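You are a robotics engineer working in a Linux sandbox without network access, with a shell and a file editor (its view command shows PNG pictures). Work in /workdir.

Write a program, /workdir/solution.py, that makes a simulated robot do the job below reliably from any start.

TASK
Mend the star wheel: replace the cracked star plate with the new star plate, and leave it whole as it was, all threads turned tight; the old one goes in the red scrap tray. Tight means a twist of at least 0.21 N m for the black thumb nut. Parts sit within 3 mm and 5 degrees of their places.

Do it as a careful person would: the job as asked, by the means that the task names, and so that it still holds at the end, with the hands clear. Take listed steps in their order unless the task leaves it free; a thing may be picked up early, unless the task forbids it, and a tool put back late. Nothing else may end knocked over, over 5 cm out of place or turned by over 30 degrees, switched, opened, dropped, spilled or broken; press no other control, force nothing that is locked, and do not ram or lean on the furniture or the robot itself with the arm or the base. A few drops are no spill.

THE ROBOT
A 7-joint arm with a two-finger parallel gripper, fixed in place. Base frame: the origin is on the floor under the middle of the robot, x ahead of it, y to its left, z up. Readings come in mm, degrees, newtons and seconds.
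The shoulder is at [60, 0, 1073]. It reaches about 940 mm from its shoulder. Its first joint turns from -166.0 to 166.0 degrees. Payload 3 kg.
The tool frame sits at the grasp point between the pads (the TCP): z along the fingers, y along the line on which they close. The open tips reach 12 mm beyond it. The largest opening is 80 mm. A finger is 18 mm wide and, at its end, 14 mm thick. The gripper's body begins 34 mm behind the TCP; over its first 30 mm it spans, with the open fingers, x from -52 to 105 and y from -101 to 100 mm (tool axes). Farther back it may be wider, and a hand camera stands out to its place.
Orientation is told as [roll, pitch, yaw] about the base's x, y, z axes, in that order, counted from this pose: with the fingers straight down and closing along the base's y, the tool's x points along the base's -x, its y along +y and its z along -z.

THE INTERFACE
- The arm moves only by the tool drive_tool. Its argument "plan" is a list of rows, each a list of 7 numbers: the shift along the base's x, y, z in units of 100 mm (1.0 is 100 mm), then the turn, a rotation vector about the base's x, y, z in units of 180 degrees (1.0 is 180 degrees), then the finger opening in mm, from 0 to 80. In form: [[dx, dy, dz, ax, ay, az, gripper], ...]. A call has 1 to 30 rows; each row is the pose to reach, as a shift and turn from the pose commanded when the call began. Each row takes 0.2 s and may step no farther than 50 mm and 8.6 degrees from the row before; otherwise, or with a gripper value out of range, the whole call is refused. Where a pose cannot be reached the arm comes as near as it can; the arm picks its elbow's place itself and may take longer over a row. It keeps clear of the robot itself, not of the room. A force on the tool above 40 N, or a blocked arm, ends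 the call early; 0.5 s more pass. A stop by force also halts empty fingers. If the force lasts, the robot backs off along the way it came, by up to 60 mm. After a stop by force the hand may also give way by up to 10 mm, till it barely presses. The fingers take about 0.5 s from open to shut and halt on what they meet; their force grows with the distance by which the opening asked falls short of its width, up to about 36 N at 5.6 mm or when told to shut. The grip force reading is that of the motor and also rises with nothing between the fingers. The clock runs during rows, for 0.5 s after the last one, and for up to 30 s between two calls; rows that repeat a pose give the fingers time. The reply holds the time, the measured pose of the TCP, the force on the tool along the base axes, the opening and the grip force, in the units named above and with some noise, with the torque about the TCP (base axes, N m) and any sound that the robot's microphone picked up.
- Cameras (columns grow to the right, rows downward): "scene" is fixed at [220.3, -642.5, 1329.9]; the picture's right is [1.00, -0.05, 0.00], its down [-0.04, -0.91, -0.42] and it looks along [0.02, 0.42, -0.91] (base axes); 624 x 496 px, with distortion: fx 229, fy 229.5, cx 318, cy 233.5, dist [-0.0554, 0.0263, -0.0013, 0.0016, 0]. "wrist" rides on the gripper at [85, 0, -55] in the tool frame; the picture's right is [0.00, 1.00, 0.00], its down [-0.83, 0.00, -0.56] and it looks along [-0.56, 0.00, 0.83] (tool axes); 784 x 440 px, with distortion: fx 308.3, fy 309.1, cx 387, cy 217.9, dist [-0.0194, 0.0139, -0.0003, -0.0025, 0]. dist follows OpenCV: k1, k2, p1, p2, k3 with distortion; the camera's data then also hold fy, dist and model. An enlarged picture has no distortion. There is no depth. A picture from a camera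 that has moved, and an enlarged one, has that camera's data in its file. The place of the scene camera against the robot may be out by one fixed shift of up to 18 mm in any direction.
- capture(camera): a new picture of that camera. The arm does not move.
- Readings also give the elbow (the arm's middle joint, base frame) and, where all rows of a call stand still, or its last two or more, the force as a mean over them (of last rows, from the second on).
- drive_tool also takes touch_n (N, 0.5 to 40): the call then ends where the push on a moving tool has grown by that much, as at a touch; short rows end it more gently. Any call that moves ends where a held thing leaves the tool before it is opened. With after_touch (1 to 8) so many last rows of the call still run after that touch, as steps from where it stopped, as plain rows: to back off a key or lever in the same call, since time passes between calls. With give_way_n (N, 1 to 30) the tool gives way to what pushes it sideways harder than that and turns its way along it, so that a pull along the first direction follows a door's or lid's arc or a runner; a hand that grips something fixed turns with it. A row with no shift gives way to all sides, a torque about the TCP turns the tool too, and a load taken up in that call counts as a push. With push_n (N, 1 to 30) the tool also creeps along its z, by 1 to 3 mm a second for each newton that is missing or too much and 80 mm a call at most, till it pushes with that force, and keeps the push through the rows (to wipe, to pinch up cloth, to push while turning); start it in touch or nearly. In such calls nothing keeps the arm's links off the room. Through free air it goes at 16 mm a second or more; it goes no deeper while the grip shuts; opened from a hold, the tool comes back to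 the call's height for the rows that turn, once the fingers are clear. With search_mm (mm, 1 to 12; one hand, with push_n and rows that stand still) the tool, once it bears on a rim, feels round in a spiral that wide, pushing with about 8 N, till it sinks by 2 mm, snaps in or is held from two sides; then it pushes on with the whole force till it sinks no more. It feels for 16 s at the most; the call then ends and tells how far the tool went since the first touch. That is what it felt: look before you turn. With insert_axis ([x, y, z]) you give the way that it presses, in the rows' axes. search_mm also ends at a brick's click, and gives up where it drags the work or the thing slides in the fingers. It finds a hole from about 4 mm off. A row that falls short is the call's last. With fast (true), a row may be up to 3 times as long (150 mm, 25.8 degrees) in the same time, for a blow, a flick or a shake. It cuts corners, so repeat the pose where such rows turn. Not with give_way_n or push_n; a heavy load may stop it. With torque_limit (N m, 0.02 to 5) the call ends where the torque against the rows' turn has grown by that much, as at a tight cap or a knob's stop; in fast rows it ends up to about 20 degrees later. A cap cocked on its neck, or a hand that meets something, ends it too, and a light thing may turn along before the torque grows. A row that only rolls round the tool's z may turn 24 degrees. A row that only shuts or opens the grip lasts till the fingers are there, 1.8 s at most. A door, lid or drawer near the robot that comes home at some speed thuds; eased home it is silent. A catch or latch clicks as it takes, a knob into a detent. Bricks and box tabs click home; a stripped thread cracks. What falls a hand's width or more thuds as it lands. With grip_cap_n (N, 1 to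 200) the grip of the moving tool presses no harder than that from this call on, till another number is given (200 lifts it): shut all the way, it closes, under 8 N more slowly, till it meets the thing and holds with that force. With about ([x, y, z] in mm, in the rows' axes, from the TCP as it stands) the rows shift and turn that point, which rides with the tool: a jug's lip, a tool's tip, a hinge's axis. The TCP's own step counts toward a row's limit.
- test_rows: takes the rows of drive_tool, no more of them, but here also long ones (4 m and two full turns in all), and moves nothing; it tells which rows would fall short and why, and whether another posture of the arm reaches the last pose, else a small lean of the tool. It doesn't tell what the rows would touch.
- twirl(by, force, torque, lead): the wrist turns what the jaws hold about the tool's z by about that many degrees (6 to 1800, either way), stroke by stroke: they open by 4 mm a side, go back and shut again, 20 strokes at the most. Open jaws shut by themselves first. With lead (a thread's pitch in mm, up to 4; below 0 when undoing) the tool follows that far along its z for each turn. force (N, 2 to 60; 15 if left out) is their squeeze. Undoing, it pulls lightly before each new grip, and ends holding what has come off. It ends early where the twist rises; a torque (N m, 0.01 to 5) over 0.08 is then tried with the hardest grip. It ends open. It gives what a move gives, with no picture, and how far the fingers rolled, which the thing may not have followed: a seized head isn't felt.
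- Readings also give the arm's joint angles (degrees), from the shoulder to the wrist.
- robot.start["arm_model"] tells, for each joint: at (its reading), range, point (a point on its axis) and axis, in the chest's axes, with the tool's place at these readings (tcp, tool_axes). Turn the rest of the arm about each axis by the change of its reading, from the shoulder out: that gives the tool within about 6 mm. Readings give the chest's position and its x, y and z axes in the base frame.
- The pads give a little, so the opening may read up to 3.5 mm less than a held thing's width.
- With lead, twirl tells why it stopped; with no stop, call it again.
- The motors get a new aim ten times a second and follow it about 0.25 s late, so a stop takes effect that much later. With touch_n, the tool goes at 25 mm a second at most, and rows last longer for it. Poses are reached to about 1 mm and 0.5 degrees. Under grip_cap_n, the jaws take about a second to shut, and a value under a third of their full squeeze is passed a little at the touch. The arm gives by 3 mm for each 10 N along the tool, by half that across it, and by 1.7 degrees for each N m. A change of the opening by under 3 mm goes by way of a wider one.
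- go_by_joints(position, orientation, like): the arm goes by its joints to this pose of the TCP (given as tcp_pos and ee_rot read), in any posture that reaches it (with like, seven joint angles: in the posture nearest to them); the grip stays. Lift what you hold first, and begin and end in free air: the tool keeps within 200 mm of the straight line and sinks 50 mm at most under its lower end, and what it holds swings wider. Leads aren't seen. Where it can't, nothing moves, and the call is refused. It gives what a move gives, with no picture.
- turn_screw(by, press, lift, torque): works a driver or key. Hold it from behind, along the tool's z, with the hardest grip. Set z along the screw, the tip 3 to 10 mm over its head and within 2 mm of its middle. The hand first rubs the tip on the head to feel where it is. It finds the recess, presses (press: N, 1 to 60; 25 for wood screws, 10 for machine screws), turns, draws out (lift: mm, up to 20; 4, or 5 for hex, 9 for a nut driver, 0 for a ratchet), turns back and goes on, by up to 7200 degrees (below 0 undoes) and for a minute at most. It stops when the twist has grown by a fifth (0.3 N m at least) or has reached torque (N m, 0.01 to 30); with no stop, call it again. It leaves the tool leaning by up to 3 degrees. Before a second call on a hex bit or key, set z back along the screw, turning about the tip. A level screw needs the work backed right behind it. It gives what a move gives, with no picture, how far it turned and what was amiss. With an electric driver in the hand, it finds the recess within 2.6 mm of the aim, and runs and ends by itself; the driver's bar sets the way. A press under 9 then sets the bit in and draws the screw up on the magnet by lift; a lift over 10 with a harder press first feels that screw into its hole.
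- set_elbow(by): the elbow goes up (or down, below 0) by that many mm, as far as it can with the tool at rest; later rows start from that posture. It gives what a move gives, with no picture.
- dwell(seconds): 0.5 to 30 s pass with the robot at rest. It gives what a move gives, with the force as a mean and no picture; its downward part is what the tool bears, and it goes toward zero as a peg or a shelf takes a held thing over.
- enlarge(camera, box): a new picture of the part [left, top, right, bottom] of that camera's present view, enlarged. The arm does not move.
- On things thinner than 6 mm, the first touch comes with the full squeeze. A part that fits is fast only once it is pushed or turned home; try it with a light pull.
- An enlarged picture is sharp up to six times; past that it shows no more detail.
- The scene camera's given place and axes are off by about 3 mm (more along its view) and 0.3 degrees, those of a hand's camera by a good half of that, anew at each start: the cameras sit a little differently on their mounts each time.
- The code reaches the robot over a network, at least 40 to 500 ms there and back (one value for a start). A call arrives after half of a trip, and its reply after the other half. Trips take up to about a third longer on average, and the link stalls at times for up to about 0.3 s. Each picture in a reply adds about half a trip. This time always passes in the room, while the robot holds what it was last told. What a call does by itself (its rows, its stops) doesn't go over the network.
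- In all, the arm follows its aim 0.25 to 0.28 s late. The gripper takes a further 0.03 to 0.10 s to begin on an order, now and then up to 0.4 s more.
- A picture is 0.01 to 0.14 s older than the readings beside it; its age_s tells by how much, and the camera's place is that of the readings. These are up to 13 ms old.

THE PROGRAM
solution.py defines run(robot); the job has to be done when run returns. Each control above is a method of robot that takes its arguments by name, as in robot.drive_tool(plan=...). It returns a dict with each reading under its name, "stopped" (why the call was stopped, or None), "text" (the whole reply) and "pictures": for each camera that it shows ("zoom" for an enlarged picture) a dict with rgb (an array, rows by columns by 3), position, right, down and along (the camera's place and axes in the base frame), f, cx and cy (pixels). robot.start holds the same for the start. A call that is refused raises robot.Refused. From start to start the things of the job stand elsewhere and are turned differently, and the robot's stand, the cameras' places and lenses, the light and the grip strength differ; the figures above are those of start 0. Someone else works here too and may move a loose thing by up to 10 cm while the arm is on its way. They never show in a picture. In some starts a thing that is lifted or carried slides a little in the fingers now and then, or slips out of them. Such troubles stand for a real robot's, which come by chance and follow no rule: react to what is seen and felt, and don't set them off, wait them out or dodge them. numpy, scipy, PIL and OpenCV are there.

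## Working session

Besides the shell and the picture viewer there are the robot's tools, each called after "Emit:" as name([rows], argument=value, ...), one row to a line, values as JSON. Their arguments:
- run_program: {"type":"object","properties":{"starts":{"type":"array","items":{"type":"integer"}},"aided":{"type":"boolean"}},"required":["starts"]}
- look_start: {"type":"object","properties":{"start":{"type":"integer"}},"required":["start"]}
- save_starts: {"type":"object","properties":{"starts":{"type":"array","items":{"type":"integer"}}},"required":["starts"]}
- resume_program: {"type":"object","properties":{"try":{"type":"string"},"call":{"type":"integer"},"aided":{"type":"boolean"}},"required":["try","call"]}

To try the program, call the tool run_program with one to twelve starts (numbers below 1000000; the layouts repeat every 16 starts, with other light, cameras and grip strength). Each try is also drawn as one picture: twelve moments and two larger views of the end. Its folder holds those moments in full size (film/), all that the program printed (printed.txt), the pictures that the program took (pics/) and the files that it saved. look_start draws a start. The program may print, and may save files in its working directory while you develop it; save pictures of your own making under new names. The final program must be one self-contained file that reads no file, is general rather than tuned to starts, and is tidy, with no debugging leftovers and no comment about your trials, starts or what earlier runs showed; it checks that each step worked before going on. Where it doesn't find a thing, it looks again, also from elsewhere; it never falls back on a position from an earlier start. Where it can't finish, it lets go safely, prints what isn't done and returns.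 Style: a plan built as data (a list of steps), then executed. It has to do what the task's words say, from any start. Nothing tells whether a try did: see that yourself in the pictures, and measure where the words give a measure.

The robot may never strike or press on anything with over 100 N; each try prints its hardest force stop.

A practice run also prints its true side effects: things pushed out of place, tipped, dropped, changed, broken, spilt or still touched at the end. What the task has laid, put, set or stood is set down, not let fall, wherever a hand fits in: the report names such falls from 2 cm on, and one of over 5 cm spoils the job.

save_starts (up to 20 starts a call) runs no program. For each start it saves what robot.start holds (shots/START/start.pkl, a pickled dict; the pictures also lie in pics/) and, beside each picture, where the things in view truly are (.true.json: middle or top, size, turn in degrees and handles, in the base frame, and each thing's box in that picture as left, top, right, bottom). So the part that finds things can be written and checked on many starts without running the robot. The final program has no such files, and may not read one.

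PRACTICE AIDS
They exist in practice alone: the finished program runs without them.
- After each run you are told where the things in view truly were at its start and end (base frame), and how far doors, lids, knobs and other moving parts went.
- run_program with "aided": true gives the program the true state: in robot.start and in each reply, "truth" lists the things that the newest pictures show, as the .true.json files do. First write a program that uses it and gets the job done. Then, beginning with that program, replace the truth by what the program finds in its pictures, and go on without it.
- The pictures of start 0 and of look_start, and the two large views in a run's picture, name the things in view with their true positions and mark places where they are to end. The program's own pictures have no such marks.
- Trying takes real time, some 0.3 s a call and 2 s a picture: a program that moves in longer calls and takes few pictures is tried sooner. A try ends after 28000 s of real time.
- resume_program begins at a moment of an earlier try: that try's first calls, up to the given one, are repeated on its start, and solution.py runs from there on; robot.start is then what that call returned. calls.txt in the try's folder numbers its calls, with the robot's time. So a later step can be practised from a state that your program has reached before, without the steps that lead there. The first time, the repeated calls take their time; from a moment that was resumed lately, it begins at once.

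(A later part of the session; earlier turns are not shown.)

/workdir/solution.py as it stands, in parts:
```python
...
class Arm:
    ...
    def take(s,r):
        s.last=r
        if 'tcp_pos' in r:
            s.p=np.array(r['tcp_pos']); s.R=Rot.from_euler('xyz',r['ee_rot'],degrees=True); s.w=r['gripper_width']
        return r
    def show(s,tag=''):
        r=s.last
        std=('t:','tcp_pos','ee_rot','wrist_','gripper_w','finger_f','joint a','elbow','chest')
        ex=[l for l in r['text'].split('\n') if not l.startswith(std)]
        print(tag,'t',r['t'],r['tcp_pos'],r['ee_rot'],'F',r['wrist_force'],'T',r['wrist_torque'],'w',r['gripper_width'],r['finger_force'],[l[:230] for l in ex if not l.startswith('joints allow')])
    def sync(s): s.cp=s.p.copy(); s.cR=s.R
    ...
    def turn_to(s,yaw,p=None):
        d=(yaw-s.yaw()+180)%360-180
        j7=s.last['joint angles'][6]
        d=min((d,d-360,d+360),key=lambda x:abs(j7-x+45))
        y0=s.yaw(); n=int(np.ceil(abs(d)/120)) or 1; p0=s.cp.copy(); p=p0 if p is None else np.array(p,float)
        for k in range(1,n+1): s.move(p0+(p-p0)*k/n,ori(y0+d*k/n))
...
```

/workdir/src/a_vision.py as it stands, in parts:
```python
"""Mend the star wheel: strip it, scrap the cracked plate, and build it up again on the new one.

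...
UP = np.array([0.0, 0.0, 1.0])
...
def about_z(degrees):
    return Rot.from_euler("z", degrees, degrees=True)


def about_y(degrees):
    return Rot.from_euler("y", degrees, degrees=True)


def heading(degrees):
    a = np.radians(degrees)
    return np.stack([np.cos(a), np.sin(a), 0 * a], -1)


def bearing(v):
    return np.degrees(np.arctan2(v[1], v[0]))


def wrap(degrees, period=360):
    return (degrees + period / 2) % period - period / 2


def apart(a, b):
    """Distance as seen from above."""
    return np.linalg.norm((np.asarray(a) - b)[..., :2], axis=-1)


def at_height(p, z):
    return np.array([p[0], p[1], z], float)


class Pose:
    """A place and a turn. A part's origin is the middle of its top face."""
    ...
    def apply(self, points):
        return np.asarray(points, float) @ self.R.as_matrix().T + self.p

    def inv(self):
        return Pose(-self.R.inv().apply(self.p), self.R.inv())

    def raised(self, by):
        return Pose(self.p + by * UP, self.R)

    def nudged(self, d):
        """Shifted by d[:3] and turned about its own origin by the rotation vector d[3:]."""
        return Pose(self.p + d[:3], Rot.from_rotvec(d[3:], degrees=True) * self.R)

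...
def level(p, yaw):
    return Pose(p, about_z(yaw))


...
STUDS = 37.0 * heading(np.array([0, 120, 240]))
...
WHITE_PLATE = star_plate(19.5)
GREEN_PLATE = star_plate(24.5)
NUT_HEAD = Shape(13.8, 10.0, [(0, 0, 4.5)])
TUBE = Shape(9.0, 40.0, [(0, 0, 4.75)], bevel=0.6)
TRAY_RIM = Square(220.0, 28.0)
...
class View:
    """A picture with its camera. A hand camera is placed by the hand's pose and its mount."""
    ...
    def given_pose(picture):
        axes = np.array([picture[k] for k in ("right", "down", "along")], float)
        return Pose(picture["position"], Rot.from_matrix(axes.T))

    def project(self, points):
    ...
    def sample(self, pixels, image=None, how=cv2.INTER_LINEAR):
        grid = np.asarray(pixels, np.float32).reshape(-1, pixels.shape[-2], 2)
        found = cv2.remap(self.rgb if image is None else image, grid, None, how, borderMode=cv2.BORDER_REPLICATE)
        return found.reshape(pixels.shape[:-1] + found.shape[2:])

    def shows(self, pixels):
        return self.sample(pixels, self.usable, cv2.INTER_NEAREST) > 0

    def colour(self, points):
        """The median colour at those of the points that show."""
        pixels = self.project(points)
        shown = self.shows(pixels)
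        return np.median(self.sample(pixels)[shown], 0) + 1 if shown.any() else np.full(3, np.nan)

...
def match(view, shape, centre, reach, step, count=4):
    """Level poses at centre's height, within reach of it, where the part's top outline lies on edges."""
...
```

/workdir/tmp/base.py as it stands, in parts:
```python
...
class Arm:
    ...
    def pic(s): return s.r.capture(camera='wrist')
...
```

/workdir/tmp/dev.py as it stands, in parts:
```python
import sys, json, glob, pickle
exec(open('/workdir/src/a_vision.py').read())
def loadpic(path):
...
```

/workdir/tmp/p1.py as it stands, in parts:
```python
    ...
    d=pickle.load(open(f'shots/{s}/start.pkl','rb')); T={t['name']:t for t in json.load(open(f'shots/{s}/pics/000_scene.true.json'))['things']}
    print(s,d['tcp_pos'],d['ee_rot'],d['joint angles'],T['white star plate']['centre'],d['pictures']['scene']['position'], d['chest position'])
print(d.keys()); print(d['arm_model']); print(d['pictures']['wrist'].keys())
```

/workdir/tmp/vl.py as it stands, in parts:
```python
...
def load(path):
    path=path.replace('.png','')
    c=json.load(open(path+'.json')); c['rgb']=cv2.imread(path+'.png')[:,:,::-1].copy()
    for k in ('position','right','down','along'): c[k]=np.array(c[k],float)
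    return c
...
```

```bash
cd /workdir; cat > tmp/p6.py <<'E'
exec(open('/workdir/tmp/dev.py').read())
T=[]
for s in range(16):
    d=pickle.load(open(f'shots/{s}/start.pkl','rb')); pic=d['pictures']['wrist']
    H=Pose(d['tcp_pos'],Rot.from_euler('xyz',d['ee_rot'],degrees=True)); M=H.inv()*View.given_pose(pic)
    g=pic['rgb'].astype(float).mean(2)
    row=np.abs(np.gradient(g[330:350].mean(0)))
    def pk(a,b):
        i=a+row[a:b].argmax(); return i+0.5*(row[i-1]-row[i+1])/(row[i-1]-2*row[i]+row[i+1])
    l,r=pk(255,300),pk(475,520)
    col=np.abs(np.gradient(g[:,235:260].mean(1)+g[:,515:540].mean(1))); i=295+col[295:325].argmax(); top=i+0.5*(col[i-1]-col[i+1])/(col[i-1]-2*col[i]+col[i+1])
    print(s,round(l,1),round(r,1),'mid',round((l+r)/2,1),'span',round(r-l,1),'top',round(top,1),M.p.round(1))
    T.append(pic['rgb'][290:400,180:600,::-1])
cv2.imwrite('tmp/a.png',np.vstack([np.hstack(T[i:i+4]) for i in range(0,16,4)]))
E
python3 tmp/p6.py; grep -h "^cal" runs/*/printed.txt
```

```text
0 268.9 496.2 mid 382.6 span 227.3 top 303.9 [-85.4  -1.7  54.9]
1 267.6 500.9 mid 384.3 span 233.4 top 305.7 [-83.7   1.5  54.6]
2 267.9 502.6 mid 385.2 span 234.7 top 302.0 [-86.5  -0.3  54.7]
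3 270.2 508.1 mid 389.1 span 237.8 top 300.8 [-83.9   0.5  55. ]
4 272.8 496.9 mid 384.9 span 224.1 top 297.3 [-86.1  -1.2  55.1]
5 264.9 499.3 mid 382.1 span 234.4 top 301.1 [-84.9   1.9  54.6]
6 262.1 502.6 mid 382.4 span 240.5 top 304.0 [-86.4   1.3  54.9]
7 271.9 506.6 mid 389.3 span 234.6 top 307.5 [-84.5   1.1  54.4]
8 270.9 501.4 mid 386.1 span 230.6 top 303.9 [-86.6   0.6  54.7]
9 298.1 482.3 mid 390.2 span 184.2 top 300.4 [-86.   -0.4  54.8]
10 271.2 481.2 mid 376.2 span 209.9 top 303.7 [-86.8  -1.4  54.9]
11 265.9 499.6 mid 382.8 span 233.7 top 306.4 [-84.5   1.9  54.5]
12 270.8 506.8 mid 388.8 span 236.0 top 307.7 [-85.3   1.6  54.9]
13 263.9 503.7 mid 383.8 span 239.9 top 305.3 [-85.5   1.9  54.9]
14 267.3 506.8 mid 387.0 span 239.5 top 305.0 [-85.8  -1.5  54.6]
15 269.3 504.4 mid 386.9 span 235.1 top 298.0 [-83.7   0.   54.9]
cal [240.36 622.16 770.12] 56.75103934189766 0.9686912961803381 [ 0.97  1.17  1.08 -0.29  0.01  0.11]
cal [381.79 764.27 766.91] 57.48061041568964 0.8569667077681874 [-1.27 -0.76 -1.16 -0.01  0.31 -0.58]
cal [ 693.25 -381.82  768.6 ] -32.46042676605867 0.9285274183610598 [-1.37 -0.58 -0.55 -0.07  0.31 -0.7 ]
```

View /workdir/tmp/a.png

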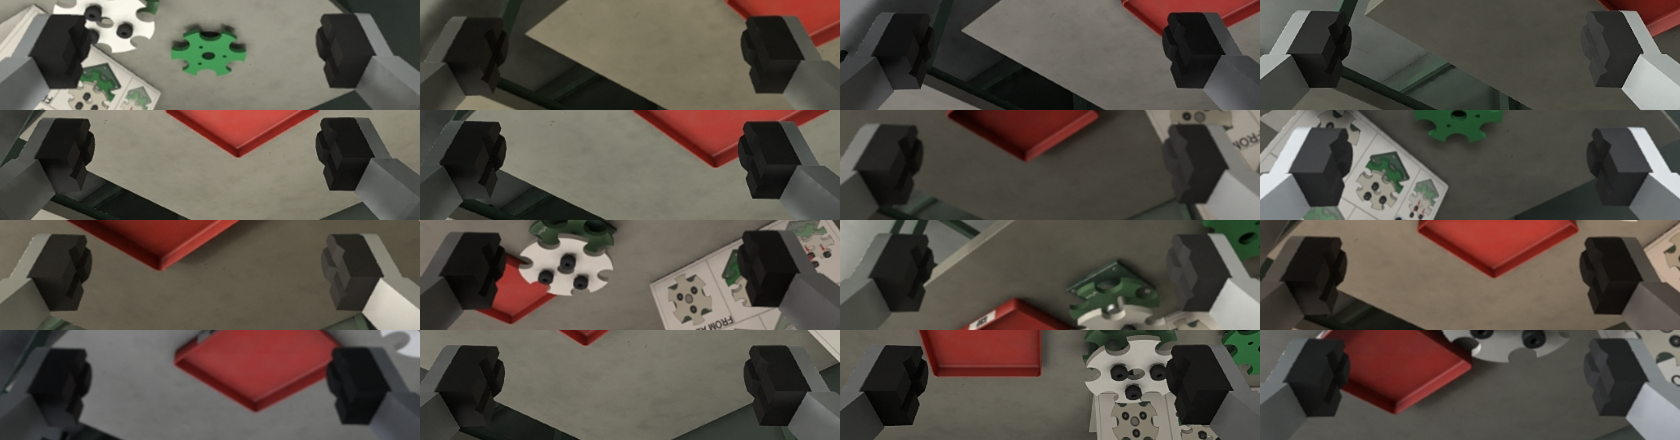

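```bash
cd /workdir; sed -i 's/NUT_HEAD = Shape(13.8, 10.0, \[(0, 0, 4.5)\])/NUT_HEAD = Shape(13.6, 10.0, [(0, 0, 4.5)])/; s/TUBE = Shape(9.0, 40.0, \[(0, 0, 4.75)\], bevel=0.6)/TUBE = Shape(9.0, 40.0, [(0, 0, 4.7)], bevel=0.3)/' src/a_vision.py
cat > src/b_arm.py <<'E'


# ---------------------------------------------------------------- the arm

class Trouble(Exception):
    """Something went amiss that another try may mend."""


class Arm:
    """Moves the hand. The hand's pose has its origin at the TCP; unturned, the fingers point down."""

    def __init__(self, robot):
        self.robot = robot
        self.note(robot.start)
        self.opening = min(80.0, self.width)
        self.mount = self.pose.inv() * View.given_pose(robot.start["pictures"]["wrist"])
        self.shoulder = robot.start["chest position"] + np.array(robot.start["arm_model"]["point"][1])
        self.least_width = 0.0

    def note(self, reply):
        self.pose = Pose(reply["tcp_pos"], Rot.from_euler("xyz", reply["ee_rot"], degrees=True))
        self.width = reply["gripper_width"]
        self.wrist_angle = reply["joint angles"][6]
        self.torque = np.array(reply["wrist_torque"])
        self.stopped = reply["stopped"] or ""

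    def follow(self, poses, **options):
        """Go through the poses, one a row. Tells whether nothing stopped the hand."""
        for first in range(0, len(poses), 20):
            turn_back = self.pose.R.inv()
            rows = [[*(pose.p - self.pose.p) / 100, *(pose.R * turn_back).as_rotvec() / np.pi, self.opening]
                    for pose in poses[first:first + 20]]
            self.note(self.robot.drive_tool(plan=np.array(rows).tolist(), **options))
            if self.width < self.least_width or "left the tool" in self.stopped:
                raise Trouble("it slipped out of the fingers")
            if self.stopped:
                return False
        return True

    def line(self, goal, pace, **options):
        """Go straight to goal, pace mm a row."""
        way = np.r_[goal.p - self.pose.p, (goal.R * self.pose.R.inv()).as_rotvec(degrees=True)]
        rows = int(max(np.linalg.norm(way[:3]) / pace, np.linalg.norm(way[3:]) / 6)) + 1
        return self.follow([self.pose.nudged(way * k / rows) for k in range(1, rows + 1)], **options)

    def feel(self, goal, pace, touch=5.0):
        """Go straight to goal, yielding sideways. Tells whether the hand got there untouched."""
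        return self.line(goal, pace, give_way_n=1.5, touch_n=touch)

    def settle(self, goal):
        """Come to rest very close to goal, in free air."""
        for _ in range(4):
            if not self.line(goal, 8, give_way_n=5.0, touch_n=8.0):
                raise Trouble("the hand met something")
            if apart(self.pose.p, goal.p) < 0.4 and (goal.R * self.pose.R.inv()).magnitude() < np.radians(0.5):
                break

    def swing(self, goal):
        """Go to goal on an arc round the shoulder, turning the way that leaves the wrist more room."""
        ends = [(bearing(h.p - self.shoulder), apart(h.p, self.shoulder), h.p[2], h.yaw,
                 *(about_z(-h.yaw) * h.R).as_rotvec(degrees=True)) for h in (self.pose, goal)]
        start, way = np.array(ends[0]), np.subtract(ends[1], ends[0])
        way[0] = wrap(way[0])
        way[3] = min(wrap(way[3]) + np.array([0, -360, 360]),
                     key=lambda turn: max(abs(self.wrist_angle + way[0] - turn + 45), 145) + abs(turn) / 100)
        length = np.linalg.norm([np.radians(way[0]) * max(ends[0][1], ends[1][1]), way[1], way[2]])
        rows = int(max(length / 35, np.linalg.norm(way[3:]) / 8)) + 1
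        poses = []
        for k in range(1, rows + 1):
            angle, radius, z, yaw, *lean = start + way * k / rows
            poses.append(Pose(at_height(self.shoulder + radius * heading(angle), z),
                              about_z(yaw) * Rot.from_rotvec(lean, degrees=True)))
        return self.follow(poses)

    def rise(self, height):
        if self.pose.p[2] < height - 4:
            self.line(self.pose.raised(height - self.pose.p[2]), 20)

    def travel(self, goal, height):
        """Go up to at least that height, across, and down to goal."""
        self.rise(height)
        above = goal.raised(max(0.0, height - goal.p[2]))
        if not self.swing(above) or np.linalg.norm(self.pose.p - above.p) > 6:
            if not self.swing(above) or np.linalg.norm(self.pose.p - above.p) > 6:
                raise Trouble("the hand did not get to its place")
        if goal.p[2] < height - 1 and not self.line(goal, 20):
            raise Trouble("the hand met something")

    def grip(self, opening):
        self.opening, self.least_width = float(opening), 0.0
        self.follow([self.pose] * 3)

    def twirl(self, by, force, torque):
        self.least_width = 0.0
        self.note(self.robot.twirl(by=by, force=force, torque=torque, lead=float(np.sign(by)) * PITCH))
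        self.opening = 0.0 if "still held" in self.stopped else min(80.0, self.width)

    def fingers(self):
        """The corners of the pads and of the shanks, in the hand's frame."""
        pad = [(x, y, z) for x in (-10, 10) for y in (-1, 15.5) for z in (-13, 9)]
        shank = [(x, y, 3) for x in (-10.5, 10.5) for y in (8, 17)] + [(x, y, 40) for x in (-13, 13) for y in (4, 29)]
        return [(np.array(piece) + [0, self.width / 2, 0]) * [1, side, 1] for piece in (pad, shank) for side in (-1, 1)]

    def view(self, hand=None, hidden=()):
        """A picture from the wrist, in the base frame, or in that frame in which the hand has the given pose."""
        hand = hand or self.pose
        picture = self.robot.capture(camera="wrist")["pictures"]["wrist"]
        return View(picture, hand, self.mount, [hand.apply(corners) for corners in [*self.fingers(), *hidden]])
E
cat > src/c_job.py <<'E'


# ---------------------------------------------------------------- the parts

PITCH = 1.25          # of the studs' thread
STUD_TIPS = 9.0       # heights over the white plate's top face, when it is in its place
BENCH = -96.0
TRAVEL = 70.0
OVERVIEW = 190.0
TIGHT = 0.32          # N m; the task asks for 0.21 at least
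TRIES = 6


def is_dark(face, ground):
    return face.sum() < 0.6 * ground.sum()


def is_green(face, ground):
    return face[1] > 1.25 * max(face[0], face[2])


def is_pale(face, ground):
    return not is_dark(face, ground) and face.max() < 1.7 * face.min() and not is_green(face, ground)


def is_red(face, ground):
    return face[0] > 1.5 * max(face[1], face[2])


@dataclass(frozen=True, eq=False)
class Kind:
    shape: Shape
    height: float         # from its foot to its top face
    coloured: object      # tells from the colours of its face and of the ground round it whether it can be this
    room: float = 0.0     # radius of bare bench that it needs
    grips: tuple = ()     # poses of the hand in the part's frame
    opening: float = 0.0  # of the fingers, to reach over it
    width: float = 0.0    # that the fingers read when they hold it


def round_grips(depth):
    return tuple(level(-depth * UP, yaw) for yaw in range(0, 360, 30))


NUT = Kind(NUT_HEAD, 16, is_dark, 30, round_grips(1.5), 44, 27)
SPACER = Kind(TUBE, 40, is_pale, 30, round_grips(7), 36, 17.6)
# One finger goes into the middle hole and one into a pocket.
WHITE = Kind(WHITE_PLATE, 10, is_pale, 100,
             tuple(level(37 * heading(a) + 4 * UP, a + s) for a in range(30, 360, 60) for s in (-90, 90)), 59, 48)
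# The hub fills the green plate's middle hole, so the fingers take the neck of a tooth between two studs.
GREEN = Kind(GREEN_PLATE, 10, is_green, 100,
             tuple(level(66 * heading(a) + 3 * UP, a + 180) for a in (60, 180, 300)), 46, 34)
TRAY = Kind(TRAY_RIM, 28, is_red)
TRAY_FLOOR = 4.0
STAND = 18.0          # height of the new plate's stand


@dataclass(eq=False)
class Part:
    kind: Kind
    seat: Pose = None     # its place in the wheel, in the wheel's frame
    pose: Pose = None     # where it was last seen or put
    berth: object = None  # the spot on the bench that is kept for it


def bill_of_parts():
    parts = {"white plate": Part(WHITE, Pose()), "cracked plate": Part(GREEN, Pose(-50 * UP)),
             "new plate": Part(GREEN, Pose(-50 * UP)), "tray": Part(TRAY)}
    for number, stud in enumerate(STUDS, 1):
        parts[f"nut {number}"] = Part(NUT, Pose(stud + 16 * UP))
        parts[f"spacer {number}"] = Part(SPACER, Pose(stud - 10 * UP))
    return parts


def recognise(view, kind, guess, slack, reaches=(6, 4, 3, 2, 2)):
    """The share of the part's edges that lie on edges near guess (0 if the colour is wrong), and its pose."""
    shape = kind.shape
    guesses = [guess, guess * level((0, 0, 0), 60)] if shape.period == 120 else [guess]
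    pose, share, _ = max((fit([view], shape, g, slack, reaches) for g in guesses), key=lambda found: found[1])
    ring = (shape.radius * 1.2 + 10) * heading(np.arange(0, 360, 10)) - kind.height * UP
    face, ground = view.colour(pose.apply(shape.face)), view.colour(pose.apply(ring))
    in_view = view.shows(view.project(pose.apply(shape.points))).mean()
    return (share if in_view > 0.4 and kind.coloured(face, ground) else 0.0), pose


def wheel_in(view, centre, reach, heights, step):
    """Poses that the view offers for the whole wheel: a white plate with three dark nuts on it."""
    for z in heights:
        for _, guess in match(view, WHITE_PLATE, at_height(centre, z), reach, step, 2):
            pose, share, _ = fit([view], WHITE_PLATE, guess, [15, 15, 30, 0, 0, 5], (4, 3, 2, 2, 2))
            turns = [pose, pose * level((0, 0, 0), 60)]
            face = view.colour(pose.apply(WHITE_PLATE.face))
            nuts = [np.max([view.colour(p.apply(NUT_HEAD.face + stud + 16 * UP)) for stud in STUDS], 0) for p in turns]
            darker = int(np.argmin(np.sum(nuts, 1)))
            if share > 0.55 and is_pale(face, face) and is_dark(nuts[darker], face):
                yield turns[darker]


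def bare_bench(view, centre, half=380.0, step=4.0):
    """A grid round centre at the bench's height, and how far each cell is from anything but bare bench."""
    span = np.arange(-half, half + 1, step)
    grid = centre + np.stack(np.meshgrid(span, span, [0.0]), -1)[:, :, 0]
    pixels = view.project(grid)
    shown = view.shows(pixels)
    image = cv2.GaussianBlur(np.log(view.sample(pixels) + 12), (0, 0), 0.8)
    slope = np.hypot(cv2.Sobel(image, cv2.CV_32F, 1, 0), cv2.Sobel(image, cv2.CV_32F, 0, 1)).max(2) / 8
    hue = image - image.mean(2, keepdims=True)
    near = shown & (np.abs(apart(grid, centre) - 140) < 20)
    plain = shown & (slope < 0.035) & (np.abs(hue - np.median(hue[near], 0)).max(2) < 0.06)
    count, patches = cv2.connectedComponents(plain.astype(np.uint8), connectivity=4)
    bench = patches == 1 + np.bincount(patches[near], minlength=count + 1)[1:].argmax()
    return grid, step * cv2.distanceTransform(np.pad(bench, 1).astype(np.uint8), cv2.DIST_L2, 5)[1:-1, 1:-1]


# ---------------------------------------------------------------- the job

class Job:
    def __init__(self, robot):
        self.robot = robot
        self.arm = Arm(robot)
        self.parts = bill_of_parts()
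        self.wheel = None     # the white plate's seat, with x along the stud that points away from the robot
        self.held = None      # the part in the fingers
        self.in_hand = None   # its pose in the hand's frame

    def height(self, over_wheel):
        return self.wheel.p[2] + over_wheel

    def travel(self, hand):
        self.arm.travel(hand, self.height(TRAVEL))

    def within_reach(self, p):
        out = at_height(p - self.arm.shoulder, 0)
        return p + out * (np.clip(np.linalg.norm(out), 340, 765) / np.linalg.norm(out) - 1)

    # ------------------------------------------------------------ finding things

    def look(self, at, over_wheel=TRAVEL):
        """A picture with that point well in view."""
        z = self.height(over_wheel)
        back = 0.47 * (z + self.arm.mount.p[2] - at[2]) + self.arm.mount.p[0]
        self.travel(level(self.within_reach(at_height(at, z) - back * heading(self.wheel.yaw)), self.wheel.yaw))
        return self.view()

    def view(self):
        if self.held is None:
            return self.arm.view()
        rim = self.held.kind.shape.radius * heading(np.arange(0, 360, 20))
        return self.arm.view(hidden=[self.in_hand.apply(np.vstack([rim, rim - self.held.kind.height * UP]))])

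    def sightings_of_wheel(self):
        """Rough poses of the wheel, from both cameras, first as the arm stands and then with it swung aside."""
        arm, home = self.arm, self.arm.pose
        heights = sorted(range(580, 1100, 30), key=lambda z: abs(z - 820))
        for turn in (0, -35, 35, -70, 70):
            aside = Pose(arm.shoulder, about_z(turn)) * Pose(-arm.shoulder) * home
            arm.travel(aside, home.p[2])
            for view in (View(self.robot.capture(camera="scene")["pictures"]["scene"]), arm.view()):
                yield from wheel_in(view, arm.shoulder + [250, 0, 0], 850, heights, 5.0)

    def survey(self):
        """Find the wheel, and measure it and the hand camera's mount from several sides."""
        arm = self.arm
        for rough in self.sightings_of_wheel():
            outward = bearing(rough.p - arm.shoulder)
            self.wheel = level(rough.p, outward)
            view = self.look(rough.p, OVERVIEW)
            close = next(wheel_in(view, rough.p, 100, rough.p[2] + np.array([0, 20, -20, 40, -40]), 3.0), None)
            if close:
                break
        else:
            raise Trouble("the wheel is nowhere to be seen")
        self.wheel = level(close.p, outward + wrap(close.yaw - outward, 120))
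        views = [view]
        for place, yaw, pitch in CALIBRATION:
            self.travel(self.wheel * Pose(place, about_z(yaw) * about_y(pitch)))
            views.append(arm.view())
        for reaches in ((12, 8, 5, 3), (3, 2, 2)):
            self.wheel, share, arm.mount = fit(views, WHITE_PLATE, self.wheel, [5, 5, 5, 0, 0, 3], reaches, arm.mount)
        if share < 0.55:
            raise Trouble("the views of the wheel do not agree")
        for name, part in self.parts.items():
            if name not in ("new plate", "tray"):
                part.pose = self.wheel * part.seat

    def resting_heights(self, part):
        """The heights that the part's top may have, the likeliest first."""
        grounds = {TRAY: [0], GREEN: [STAND, 0, TRAY_FLOOR]}.get(part.kind, [0, TRAY_FLOOR])
        return [self.height(BENCH) + ground + part.kind.height for ground in grounds]

    def taken(self, part, pose):
        """Whether another part is known to be there."""
        return any(other is not part and other is not self.held and other.pose and other.kind is not TRAY
                   and apart(other.pose.p, pose.p) < 0.9 * min(other.kind.shape.radius, part.kind.shape.radius)
                   and abs(other.pose.p[2] - pose.p[2]) < 30 for other in self.parts.values())

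    def confirm(self, view, part, guess):
        """The part's pose, if the view shows it close to guess."""
        lean = 2 if part.kind.shape.period == 120 else 0
        slack = [4, 4, 3 if lean else 0, lean, lean, 3 if part.kind.shape.period else 0]
        share, pose = recognise(view, part.kind, guess, slack)
        return pose if share > 0.55 else None

    def candidates(self, view, part, centre, reach):
        """Poses within reach of centre where the view seems to show the part, the best first."""
        shape, found = part.kind.shape, []
        for z in self.resting_heights(part):
            for _, guess in match(view, shape, at_height(centre, z), reach, 4.0 if shape.period else 2.0, 8):
                share, pose = recognise(view, part.kind, guess, [4, 4, 0, 0, 0, 3 if shape.period else 0])
                if share > 0.5 and not self.taken(part, pose):
                    found.append((share, pose))
        return [pose for _, pose in sorted(found, key=lambda item: -item[0])[:3]]

    def find(self, part):
        """Look where the part should be, then round there, then over the whole bench."""
        centre = self.wheel.p if part.pose is None else part.pose.p
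        places = sorted((self.wheel.apply([u, v, BENCH]) for u in (-150, 20) for v in range(-420, 421, 210)),
                        key=lambda place: apart(place, centre))
        looks = [(place, OVERVIEW, 330) for place in places]
        if part.pose:
            view = self.look(centre)
            if pose := self.confirm(view, part, part.pose):
                part.pose = pose
                return
            looks.insert(0, (at_height(centre, self.height(BENCH)), OVERVIEW, 200))
        for place, over_wheel, reach in looks:
            for guess in self.candidates(self.look(place, over_wheel), part, place, reach):
                view = self.look(guess.p)
                for again in [guess] + self.candidates(view, part, guess.p, 25):
                    if pose := self.confirm(view, part, again):
                        part.pose = pose
                        return
        raise Trouble("it is nowhere to be seen")

    def locate(self, name):
        self.find(self.parts[name])

    def choose_berth(self, part, seen):
        """Keep a bare spot of the bench for the part, close to the wheel and on the robot's side of it."""
        grid, free = seen
        for other in self.parts.values():
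            if other is not part and other.berth is not None:
                free = np.minimum(free, apart(grid, other.berth) - other.kind.room)
        out = apart(grid, self.arm.shoulder)
        from_wheel = apart(grid, self.wheel.p)
        cost = from_wheel + 20 * np.maximum(0, part.kind.room + 8 - free)
        usable = (out > 330) & (out < 730) & (from_wheel > 150) & (self.wheel.inv().apply(grid)[..., 0] < -60)
        cost[~usable | (free < part.kind.room - 8)] = np.inf
        if not np.isfinite(cost.min()):
            raise Trouble("the bench has no room for it")
        part.berth = grid[np.unravel_index(cost.argmin(), cost.shape)]

    def plan_berths(self, part):
        """Look over the bench for a spot for the part; the white plate has first choice."""
        view = self.look(self.wheel.apply([-110, 0, BENCH]), OVERVIEW)
        seen = bare_bench(view, at_height(self.wheel.p, self.height(BENCH)))
        white = self.parts["white plate"]
        if white.berth is None and part is not white:
            self.choose_berth(white, seen)
        self.choose_berth(part, seen)

    # ------------------------------------------------------------ handling things

    def is_seated(self, part, pose, above=3.0):
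        if part.seat is None:
            return False
        off = self.wheel.inv().apply(pose.p) - part.seat.p
        return apart(off, 0) < 3 and -3 < off[2] < above

    def clearance(self, hand, part, opening):
        """How far the hand in that pose stays from the things round it."""
        outline = [(x, s * y, z) for s in (-1, 1) for x, y, z in
                   [(x, opening / 2 + y, -12) for x in (-9, 9) for y in (0, 14)] +
                   [(x, y, 34) for x in (-35, 35) for y in (0, 35, 70, 102)] + [(-70, 20, 34), (-105, 20, 34)]]
        points = hand.apply(outline)
        posts = [(other.pose.p, other.kind.shape.radius) for other in self.parts.values()
                 if other is not part and other.pose and other.kind is not TRAY]
        posts += [(p, 3) for p in self.parts["tray"].pose.apply(TRAY_RIM.points)]
        posts += [(self.wheel.apply(stud + STUD_TIPS * UP), 4) for stud in STUDS] + [(self.wheel.p - 60 * UP, 92)]
        return min(np.maximum(apart(points, top) - radius, points[:, 2] - top[2]).min() for top, radius in posts)

    def handiest(self, hands, part):
        """Of these poses of the hand, one that is clear of things and faces away from the robot."""
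        return min(hands, key=lambda hand: abs(wrap(hand.yaw - self.wheel.yaw))
                   + 30 * max(0, 8 - self.clearance(hand, part, part.kind.opening))
                   + 5 * max(0, apart(hand.p, self.arm.shoulder) - 780))

    def hand_for(self, place, turns):
        """The hand's pose that brings the held part to that place, turned by one of the turns."""
        return self.handiest([place * level((0, 0, 0), turn) * self.in_hand.inv() for turn in turns], self.held)

    def reach_over(self, part):
        """Bring the open fingers round the part."""
        arm, kind = self.arm, part.kind
        self.find(part)
        if kind.shape.period is None:
            part.pose = level(part.pose.p, self.wheel.yaw)
            if self.is_seated(part, part.pose):
                part.pose = Pose(at_height(self.wheel.apply(part.seat.p), part.pose.p[2]), part.pose.R)
        hand = self.handiest([part.pose * grip for grip in kind.grips], part)
        arm.opening = float(kind.opening)
        self.travel(hand.raised(40))
        if not self.confirm(self.view(), part, part.pose):
            raise Trouble("it is no longer there")
        arm.settle(hand.raised(18))
        if not arm.feel(hand, 2.5) and arm.pose.p[2] > hand.p[2] + 2.5:
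            raise Trouble("the fingers met something")

    def take_hold(self, part):
        arm = self.arm
        if abs(arm.width - part.kind.width) > 3.5:
            raise Trouble(f"the fingers shut to {arm.width:.1f} mm")
        arm.least_width = part.kind.width - 6
        self.held, self.in_hand = part, arm.pose.inv() * part.pose
        if part.kind.shape.period is None:
            self.in_hand = Pose(self.in_hand.p * [1, 0, 1])

    def unscrew(self, nut):
        for _ in range(5):
            self.arm.twirl(-1800, force=30, torque=1.0)
            if self.arm.opening == 0:
                nut.pose = self.arm.pose.raised(1.5)
                return
        raise Trouble("it does not come off")

    def pick(self, part):
        """Take the part and lift it clear."""
        arm = self.arm
        self.reach_over(part)
        on_studs = self.is_seated(part, part.pose, above=60)
        if on_studs and part.kind is NUT:
            self.unscrew(part)
        else:
            arm.grip(0)
        self.take_hold(part)
        lift = self.height(STUD_TIPS) + part.kind.height - part.pose.p[2] if on_studs else 0
        if not arm.feel(arm.pose.raised(max(lift, 0) + 12), 4, touch=10):
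            raise Trouble("it catches on something")
        arm.rise(self.height(TRAVEL))
        self.regard()

    def regard(self):
        """See how the held part sits in the fingers; it may have slid."""
        view, shape = self.arm.view(hand=Pose()), self.held.kind.shape
        slack = [3, 2, 3, 2, 8, 3] if shape.period else [2, 0.5, 2, 0.5, 5, 0]
        pose, share, _ = fit([view], shape, self.in_hand, slack, (5, 3, 2, 2))
        if share < 0.7:
            starts = [Pose([0, 0, z], about_y(lean)) * self.in_hand for z in range(-10, 7, 2) for lean in range(-24, 25, 4)]
            pose, share, _ = max((fit([view], shape, s, slack, (5, 3, 2, 2)) for s in starts), key=lambda found: found[1])
        if share < 0.45:
            raise Trouble("it sits oddly in the fingers")
        self.in_hand = pose

    def carry(self, place, turns):
        """Bring the held part over the place. Gives the hand's pose that puts it there."""
        hand = self.hand_for(place, turns)
        self.travel(hand.raised(self.height(TRAVEL) - hand.p[2]))
        self.regard()
        return self.hand_for(place, turns)

    def touch_down(self, hand):
        """Lower the held part till it rests, which should be with the hand in that pose."""
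        arm = self.arm
        if arm.pose.p[2] < hand.p[2] + 6 or arm.feel(hand.raised(5), 3, touch=6):
            if arm.feel(hand.raised(-5), 0.8, touch=3):
                raise Trouble("nothing bears it where it should rest")
        if arm.pose.p[2] > hand.p[2] + 3:
            raise Trouble(f"it rests {arm.pose.p[2] - hand.p[2]:.1f} mm too high")

    def let_go(self, opening):
        arm = self.arm
        if self.held:
            self.held.pose, self.held = arm.pose * self.in_hand, None
        arm.grip(opening)
        arm.feel(arm.pose.raised(25), 5, touch=10)
        arm.rise(self.height(TRAVEL))

    def set_down(self, place, turns):
        part = self.held
        hand = self.carry(place, turns)
        self.travel(hand.raised(35))
        self.regard()
        hand = self.hand_for(place, turns)
        self.arm.settle(hand.raised(15))
        self.touch_down(hand)
        self.let_go(part.kind.opening)
        part.pose = level(at_height(part.pose.p, place.p[2]), part.pose.yaw)

    def park(self, part):
        self.set_down(level(part.berth + part.kind.height * UP, self.wheel.yaw), range(0, 360, 30))

    def put_in_tray(self, part):
        tray = self.parts["tray"]
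        self.find(tray)
        place = at_height(tray.pose.p, self.height(BENCH) + TRAY_FLOOR + part.kind.height)
        self.set_down(level(place, self.wheel.yaw), range(0, 360, 30))

    def put_on_studs(self, part):
        """Thread the held part onto the studs and lower it to its seat; a nut is then run down."""
        arm, kind = self.arm, part.kind
        seat, turns = self.wheel * part.seat, range(0, 360, kind.shape.period or 30)
        slide = self.height(STUD_TIPS) + kind.height - seat.p[2]
        hand = self.carry(seat, turns)
        arm.settle(hand.raised(slide + 8))
        self.regard()
        hand = self.hand_for(seat, turns)
        if kind is NUT:
            arm.settle(hand.raised(slide + 3))
            self.touch_down(hand.raised(slide - 2))
            return self.screw_on(part)
        for offset in [np.zeros(3), *1.3 * heading(np.arange(0, 360, 60)), *2.6 * heading(np.arange(0, 360, 30))]:
            aim = Pose(hand.p + offset, hand.R)
            arm.settle(aim.raised(slide + 3))
            if arm.feel(aim.raised(slide - 6), 1.0, touch=4):
                break
        else:
            raise Trouble("it does not go onto the studs")
        self.touch_down(Pose(at_height(arm.pose.p, hand.p[2]), arm.pose.R))
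        self.let_go(kind.opening)
        part.pose = seat

    def screw_on(self, nut):
        arm = self.arm
        self.held, nut.pose = None, self.wheel * nut.seat
        for _ in range(4):
            arm.twirl(1800, force=20, torque=TIGHT)
            if arm.stopped:
                break
        self.let_go(NUT.opening)

    def recover(self):
        """Get the hand clear; what it still holds goes onto the bench."""
        arm, part = self.arm, self.held
        if part and arm.width > part.kind.width - 6:
            arm.feel(arm.pose.raised(max(0.0, self.height(TRAVEL) - arm.pose.p[2])), 4, touch=15)
            self.plan_berths(part)
            self.park(part)
        else:
            self.let_go(max(arm.width, 44))

    # ------------------------------------------------------------ the steps

    def lay_aside(self, name):
        part = self.parts[name]
        self.plan_berths(part)
        self.pick(part)
        self.park(part)

    def scrap(self, name):
        self.pick(self.parts[name])
        self.put_in_tray(self.parts[name])

    def mount(self, name):
        part = self.parts[name]
        self.pick(part)
        part.berth = None
        self.put_on_studs(part)

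    def tighten(self, name):
        """Turn the nut on in small steps till the wrist reads the twist."""
        arm, nut = self.arm, self.parts[name]
        self.reach_over(nut)
        arm.grip(0)
        for _ in range(25):
            arm.line(arm.pose * level((0, 0, 0), -1.5), 1)
            if arm.torque[2] > TIGHT:
                break
        twist = arm.torque[2]
        self.let_go(NUT.opening)
        if twist <= TIGHT:
            raise Trouble("it is not tight")
        print(f"{name} is tight: {twist:.2f} N m")

    def stand_clear(self):
        self.look(self.wheel.apply([-60, 0, 0]), OVERVIEW)

    def do(self, step, *names):
        for _ in range(TRIES):
            try:
                return step(self, *names)
            except Trouble as trouble:
                print(f"{step.__name__} {' '.join(names)}: {trouble}")
                if self.wheel:
                    self.recover()
        raise Trouble("gave up")


# Poses of the hand in the wheel's frame (place, yaw, pitch) from which the camera is calibrated.
CALIBRATION = [((0, 0, 110), 180, 0), ((0, 0, 110), 90, 0), ((-40, 0, 135), 0, -25), ((-20, 70, 110), 0, 0),
               ((0, 0, 75), 0, 0)]

NUTS = ["nut 1", "nut 2", "nut 3"]
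SPACERS = ["spacer 1", "spacer 2", "spacer 3"]
PLAN = [
    (Job.survey,),
    (Job.locate, "tray"),
    (Job.locate, "new plate"),
    *[(Job.lay_aside, name) for name in NUTS + ["white plate"] + SPACERS],
    (Job.scrap, "cracked plate"),
    *[(Job.mount, name) for name in ["new plate"] + SPACERS + ["white plate"] + NUTS],
    *[(Job.tighten, name) for name in NUTS],
    (Job.stand_clear,),
]


def run(robot):
    job = Job(robot)
    for number, step in enumerate(PLAN):
        try:
            job.do(*step)
        except (Trouble, robot.Refused) as trouble:
            print(f"Stopped ({trouble}). Not done:", "; ".join(" ".join([s[0].__name__, *s[1:]]) for s in PLAN[number:]))
            return
    print("The wheel is mended.")
E
cat > src/z_dev.py <<'E'


# ======================= development only
import time as _time, traceback as _tb
np.set_printoptions(suppress=True, linewidth=200)
_S = dict(t=0, truth=[], n=0, job=None, last=None)
def _w(p):
    j = _S['job']
    if j is None or j.wheel is None: return f"{p.p.round(1)} yaw {p.yaw:.1f}"
    q = j.wheel.inv() * p
    return f"{q.p.round(1)} r{q.R.as_rotvec(degrees=True).round(1)}"
def _h(p): return f"{p.p.round(1)} r{p.R.as_rotvec(degrees=True).round(1)}"
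def _log(*a): print(f"  [{_S['n']} {_S['t']:.0f}s]", *a)
def _truth(key=''):
    j = _S['job']; out = []
    for t in _S['truth']:
        if key in t['name'] and 'centre' in t:
            c = np.array(t['centre']) + [0, 0, t['size'][2] / 2]
            out.append(f"{t['name'].split()[-1] if 'plate' not in t['name'] else t['name'].split()[0]}{j.wheel.inv().apply(c).round(0).astype(int).tolist()}" + (f"tilt{t['tilt']}" if t['tilt'] else ''))
    return ' '.join(out)
class _R:
    def __init__(s, r): s.r = r; s.start = r.start; s.Refused = r.Refused
    def __getattr__(s, k):
        f = getattr(s.r, k)
        def g(**kw):
            r = f(**kw); _S['n'] += 1; _S['t'] = r.get('t', _S['t'])
            if 'truth' in r and k in ('capture',): _S['truth'] = r['truth']
            snd = [l for l in r['text'].split('\n') if l.startswith(('sound', 'heard', 'short', 'row', 'note'))]
            if k == 'twirl' or r.get('stopped') or snd:
                P = Pose(r['tcp_pos'], Rot.from_euler('xyz', r['ee_rot'], degrees=True))
                _log(k, 'at', _w(P), 'F', r['wrist_force'], 'T', r['wrist_torque'], 'w', r['gripper_width'], r.get('fingers rolled', ''), (r['stopped'] or '')[:90], snd)
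            return r
        return g
def _wrap(cls, name, after):
    f = getattr(cls, name)
    def g(self, *a, **k):
        r = f(self, *a, **k); after(self, r, *a); return r
    g.__name__ = name; setattr(cls, name, g)
def _name(j, p): return next(n for n, q in j.parts.items() if q is p)
_rec = recognise
def recognise(view, kind, guess, slack, *a):
    r = _rec(view, kind, guess, slack, *a); _S['last'] = r; return r
_fit = fit
def fit(views, shape, *a, **k):
    r = _fit(views, shape, *a, **k); _S.setdefault('fits', []).append(r[1]); return r
_wrap(Job, 'confirm', lambda j, r, v, p, g: _log('confirm', _name(j, p), 'OK' if r else 'NO', f"{_S['last'][0]:.2f}", _w(_S['last'][1]), 'off', (_S['last'][1].p - g.p).round(1)))
_wrap(Job, 'candidates', lambda j, r, v, p, *a: _log('candidates', _name(j, p), [_w(x) for x in r], _truth()))
_reg = Job.regard
def _regard(j):
    _S['fits'] = []; before = j.in_hand
    try: _reg(j)
    finally: _log('regard', _h(j.in_hand), f"share {_S['fits'][0]:.2f}/{max(_S['fits']):.2f}", 'was', _h(before), 'w', j.arm.width)
Job.regard = _regard
_wrap(Job, 'choose_berth', lambda j, r, p, s: _log('berth', _name(j, p), j.wheel.inv().apply(p.berth).round()))
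_wrap(Job, 'touch_down', lambda j, r, h: _log('down: dz', round(j.arm.pose.p[2] - h.p[2], 1), 'part at', _w(j.arm.pose * j.in_hand)))
_wrap(Job, 'take_hold', lambda j, r, p: _log('hold', _name(j, p), 'w', j.arm.width, _h(j.in_hand)))
_do = Job.do
def _do2(j, step, *names):
    _S['job'] = j; t0 = _time.process_time(); print('==', step.__name__, *names)
    _do(j, step, *names)
    if step.__name__ == 'survey': _log('wheel', _h(j.wheel), 'mount', _h(j.arm.mount), 'share', round(_S['fits'][-1], 2))
    _log('done; cpu', round(_time.process_time() - t0, 1), _truth())
    import pickle; pickle.dump((j.wheel, j.arm.mount), open('calib.pkl', 'wb')) if False else None
Job.do = _do2
_run = run
def run(robot):
    try: _run(_R(robot))
    except Exception: _tb.print_exc(); print(_tb.format_exc())
E
cat > build.sh <<'E'
#!/bin/sh
cd /workdir
if [ "$1" = final ]; then cat src/a_vision.py src/b_arm.py src/c_job.py > solution.py
else cat src/a_vision.py src/b_arm.py src/c_job.py src/z_dev.py $1 > solution.py; fi
python3 -c "import ast;ast.parse(open('solution.py').read())"
E
chmod +x build.sh
sed -i "s#exec(open('/workdir/src/a_vision.py').read())#exec(''.join(open('/workdir/src/'+f).read() for f in ('a_vision.py','b_arm.py','c_job.py')))#" tmp/dev.py
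cat > tmp/f5.py <<'E'
exec(open('/workdir/tmp/dev.py').read())
import time
for s in range(16):
    d=pickle.load(open(f'shots/{s}/start.pkl','rb')); T={t['name']:t for t in json.load(open(f'shots/{s}/pics/000_scene.true.json'))['things']}
    v=View(d['pictures']['scene']); t0=time.time()
    heights = sorted(range(580, 1100, 30), key=lambda z: abs(z - 820))
    p=next(wheel_in(v,np.array([310,0,0.]),850,heights,5.0),None); t=T['white star plate']
    print(s,p and (p.p-t['centre']-[0,0,5]).round(),p and round(wrap(p.yaw-t['yaw']-90,120),1),round(time.time()-t0,1),flush=True)
E
python3 tmp/f5.py
```

```text
0 [-11.  11.  -0.] -0.2 2.6
1 [  7. -15.  -0.] 0.2 1.1
2 [-4. 18.  6.] 0.2 1.0
3 [ 4. -6.  3.] 0.3 1.1
4 [-9.  3.  2.] -0.2 0.9
5 [16. -1. -2.] 0.2 0.9
6 [12.  7.  4.] -0.4 0.9
7 [ 9. -7.  3.] -0.0 1.0
8 [7. 6. 2.] -0.1 0.8
9 [-5.  7. -2.] -0.0 0.9
10 [-6. 19. 11.] -0.1 1.0
11 [14. -2.  6.] 0.4 0.9
12 [11. -1.  1.] -0.2 1.0
13 [17. -0.  0.] 0.1 0.9
14 [-11.   2.  10.] -0.4 1.6
15 [ -3. -17.  -2.] -0.4 1.0
```

```bash
cd /workdir; echo "PLAN = PLAN[:4]" > tmp/cut.py; ./build.sh tmp/cut.py
```

```text
(no output)
```

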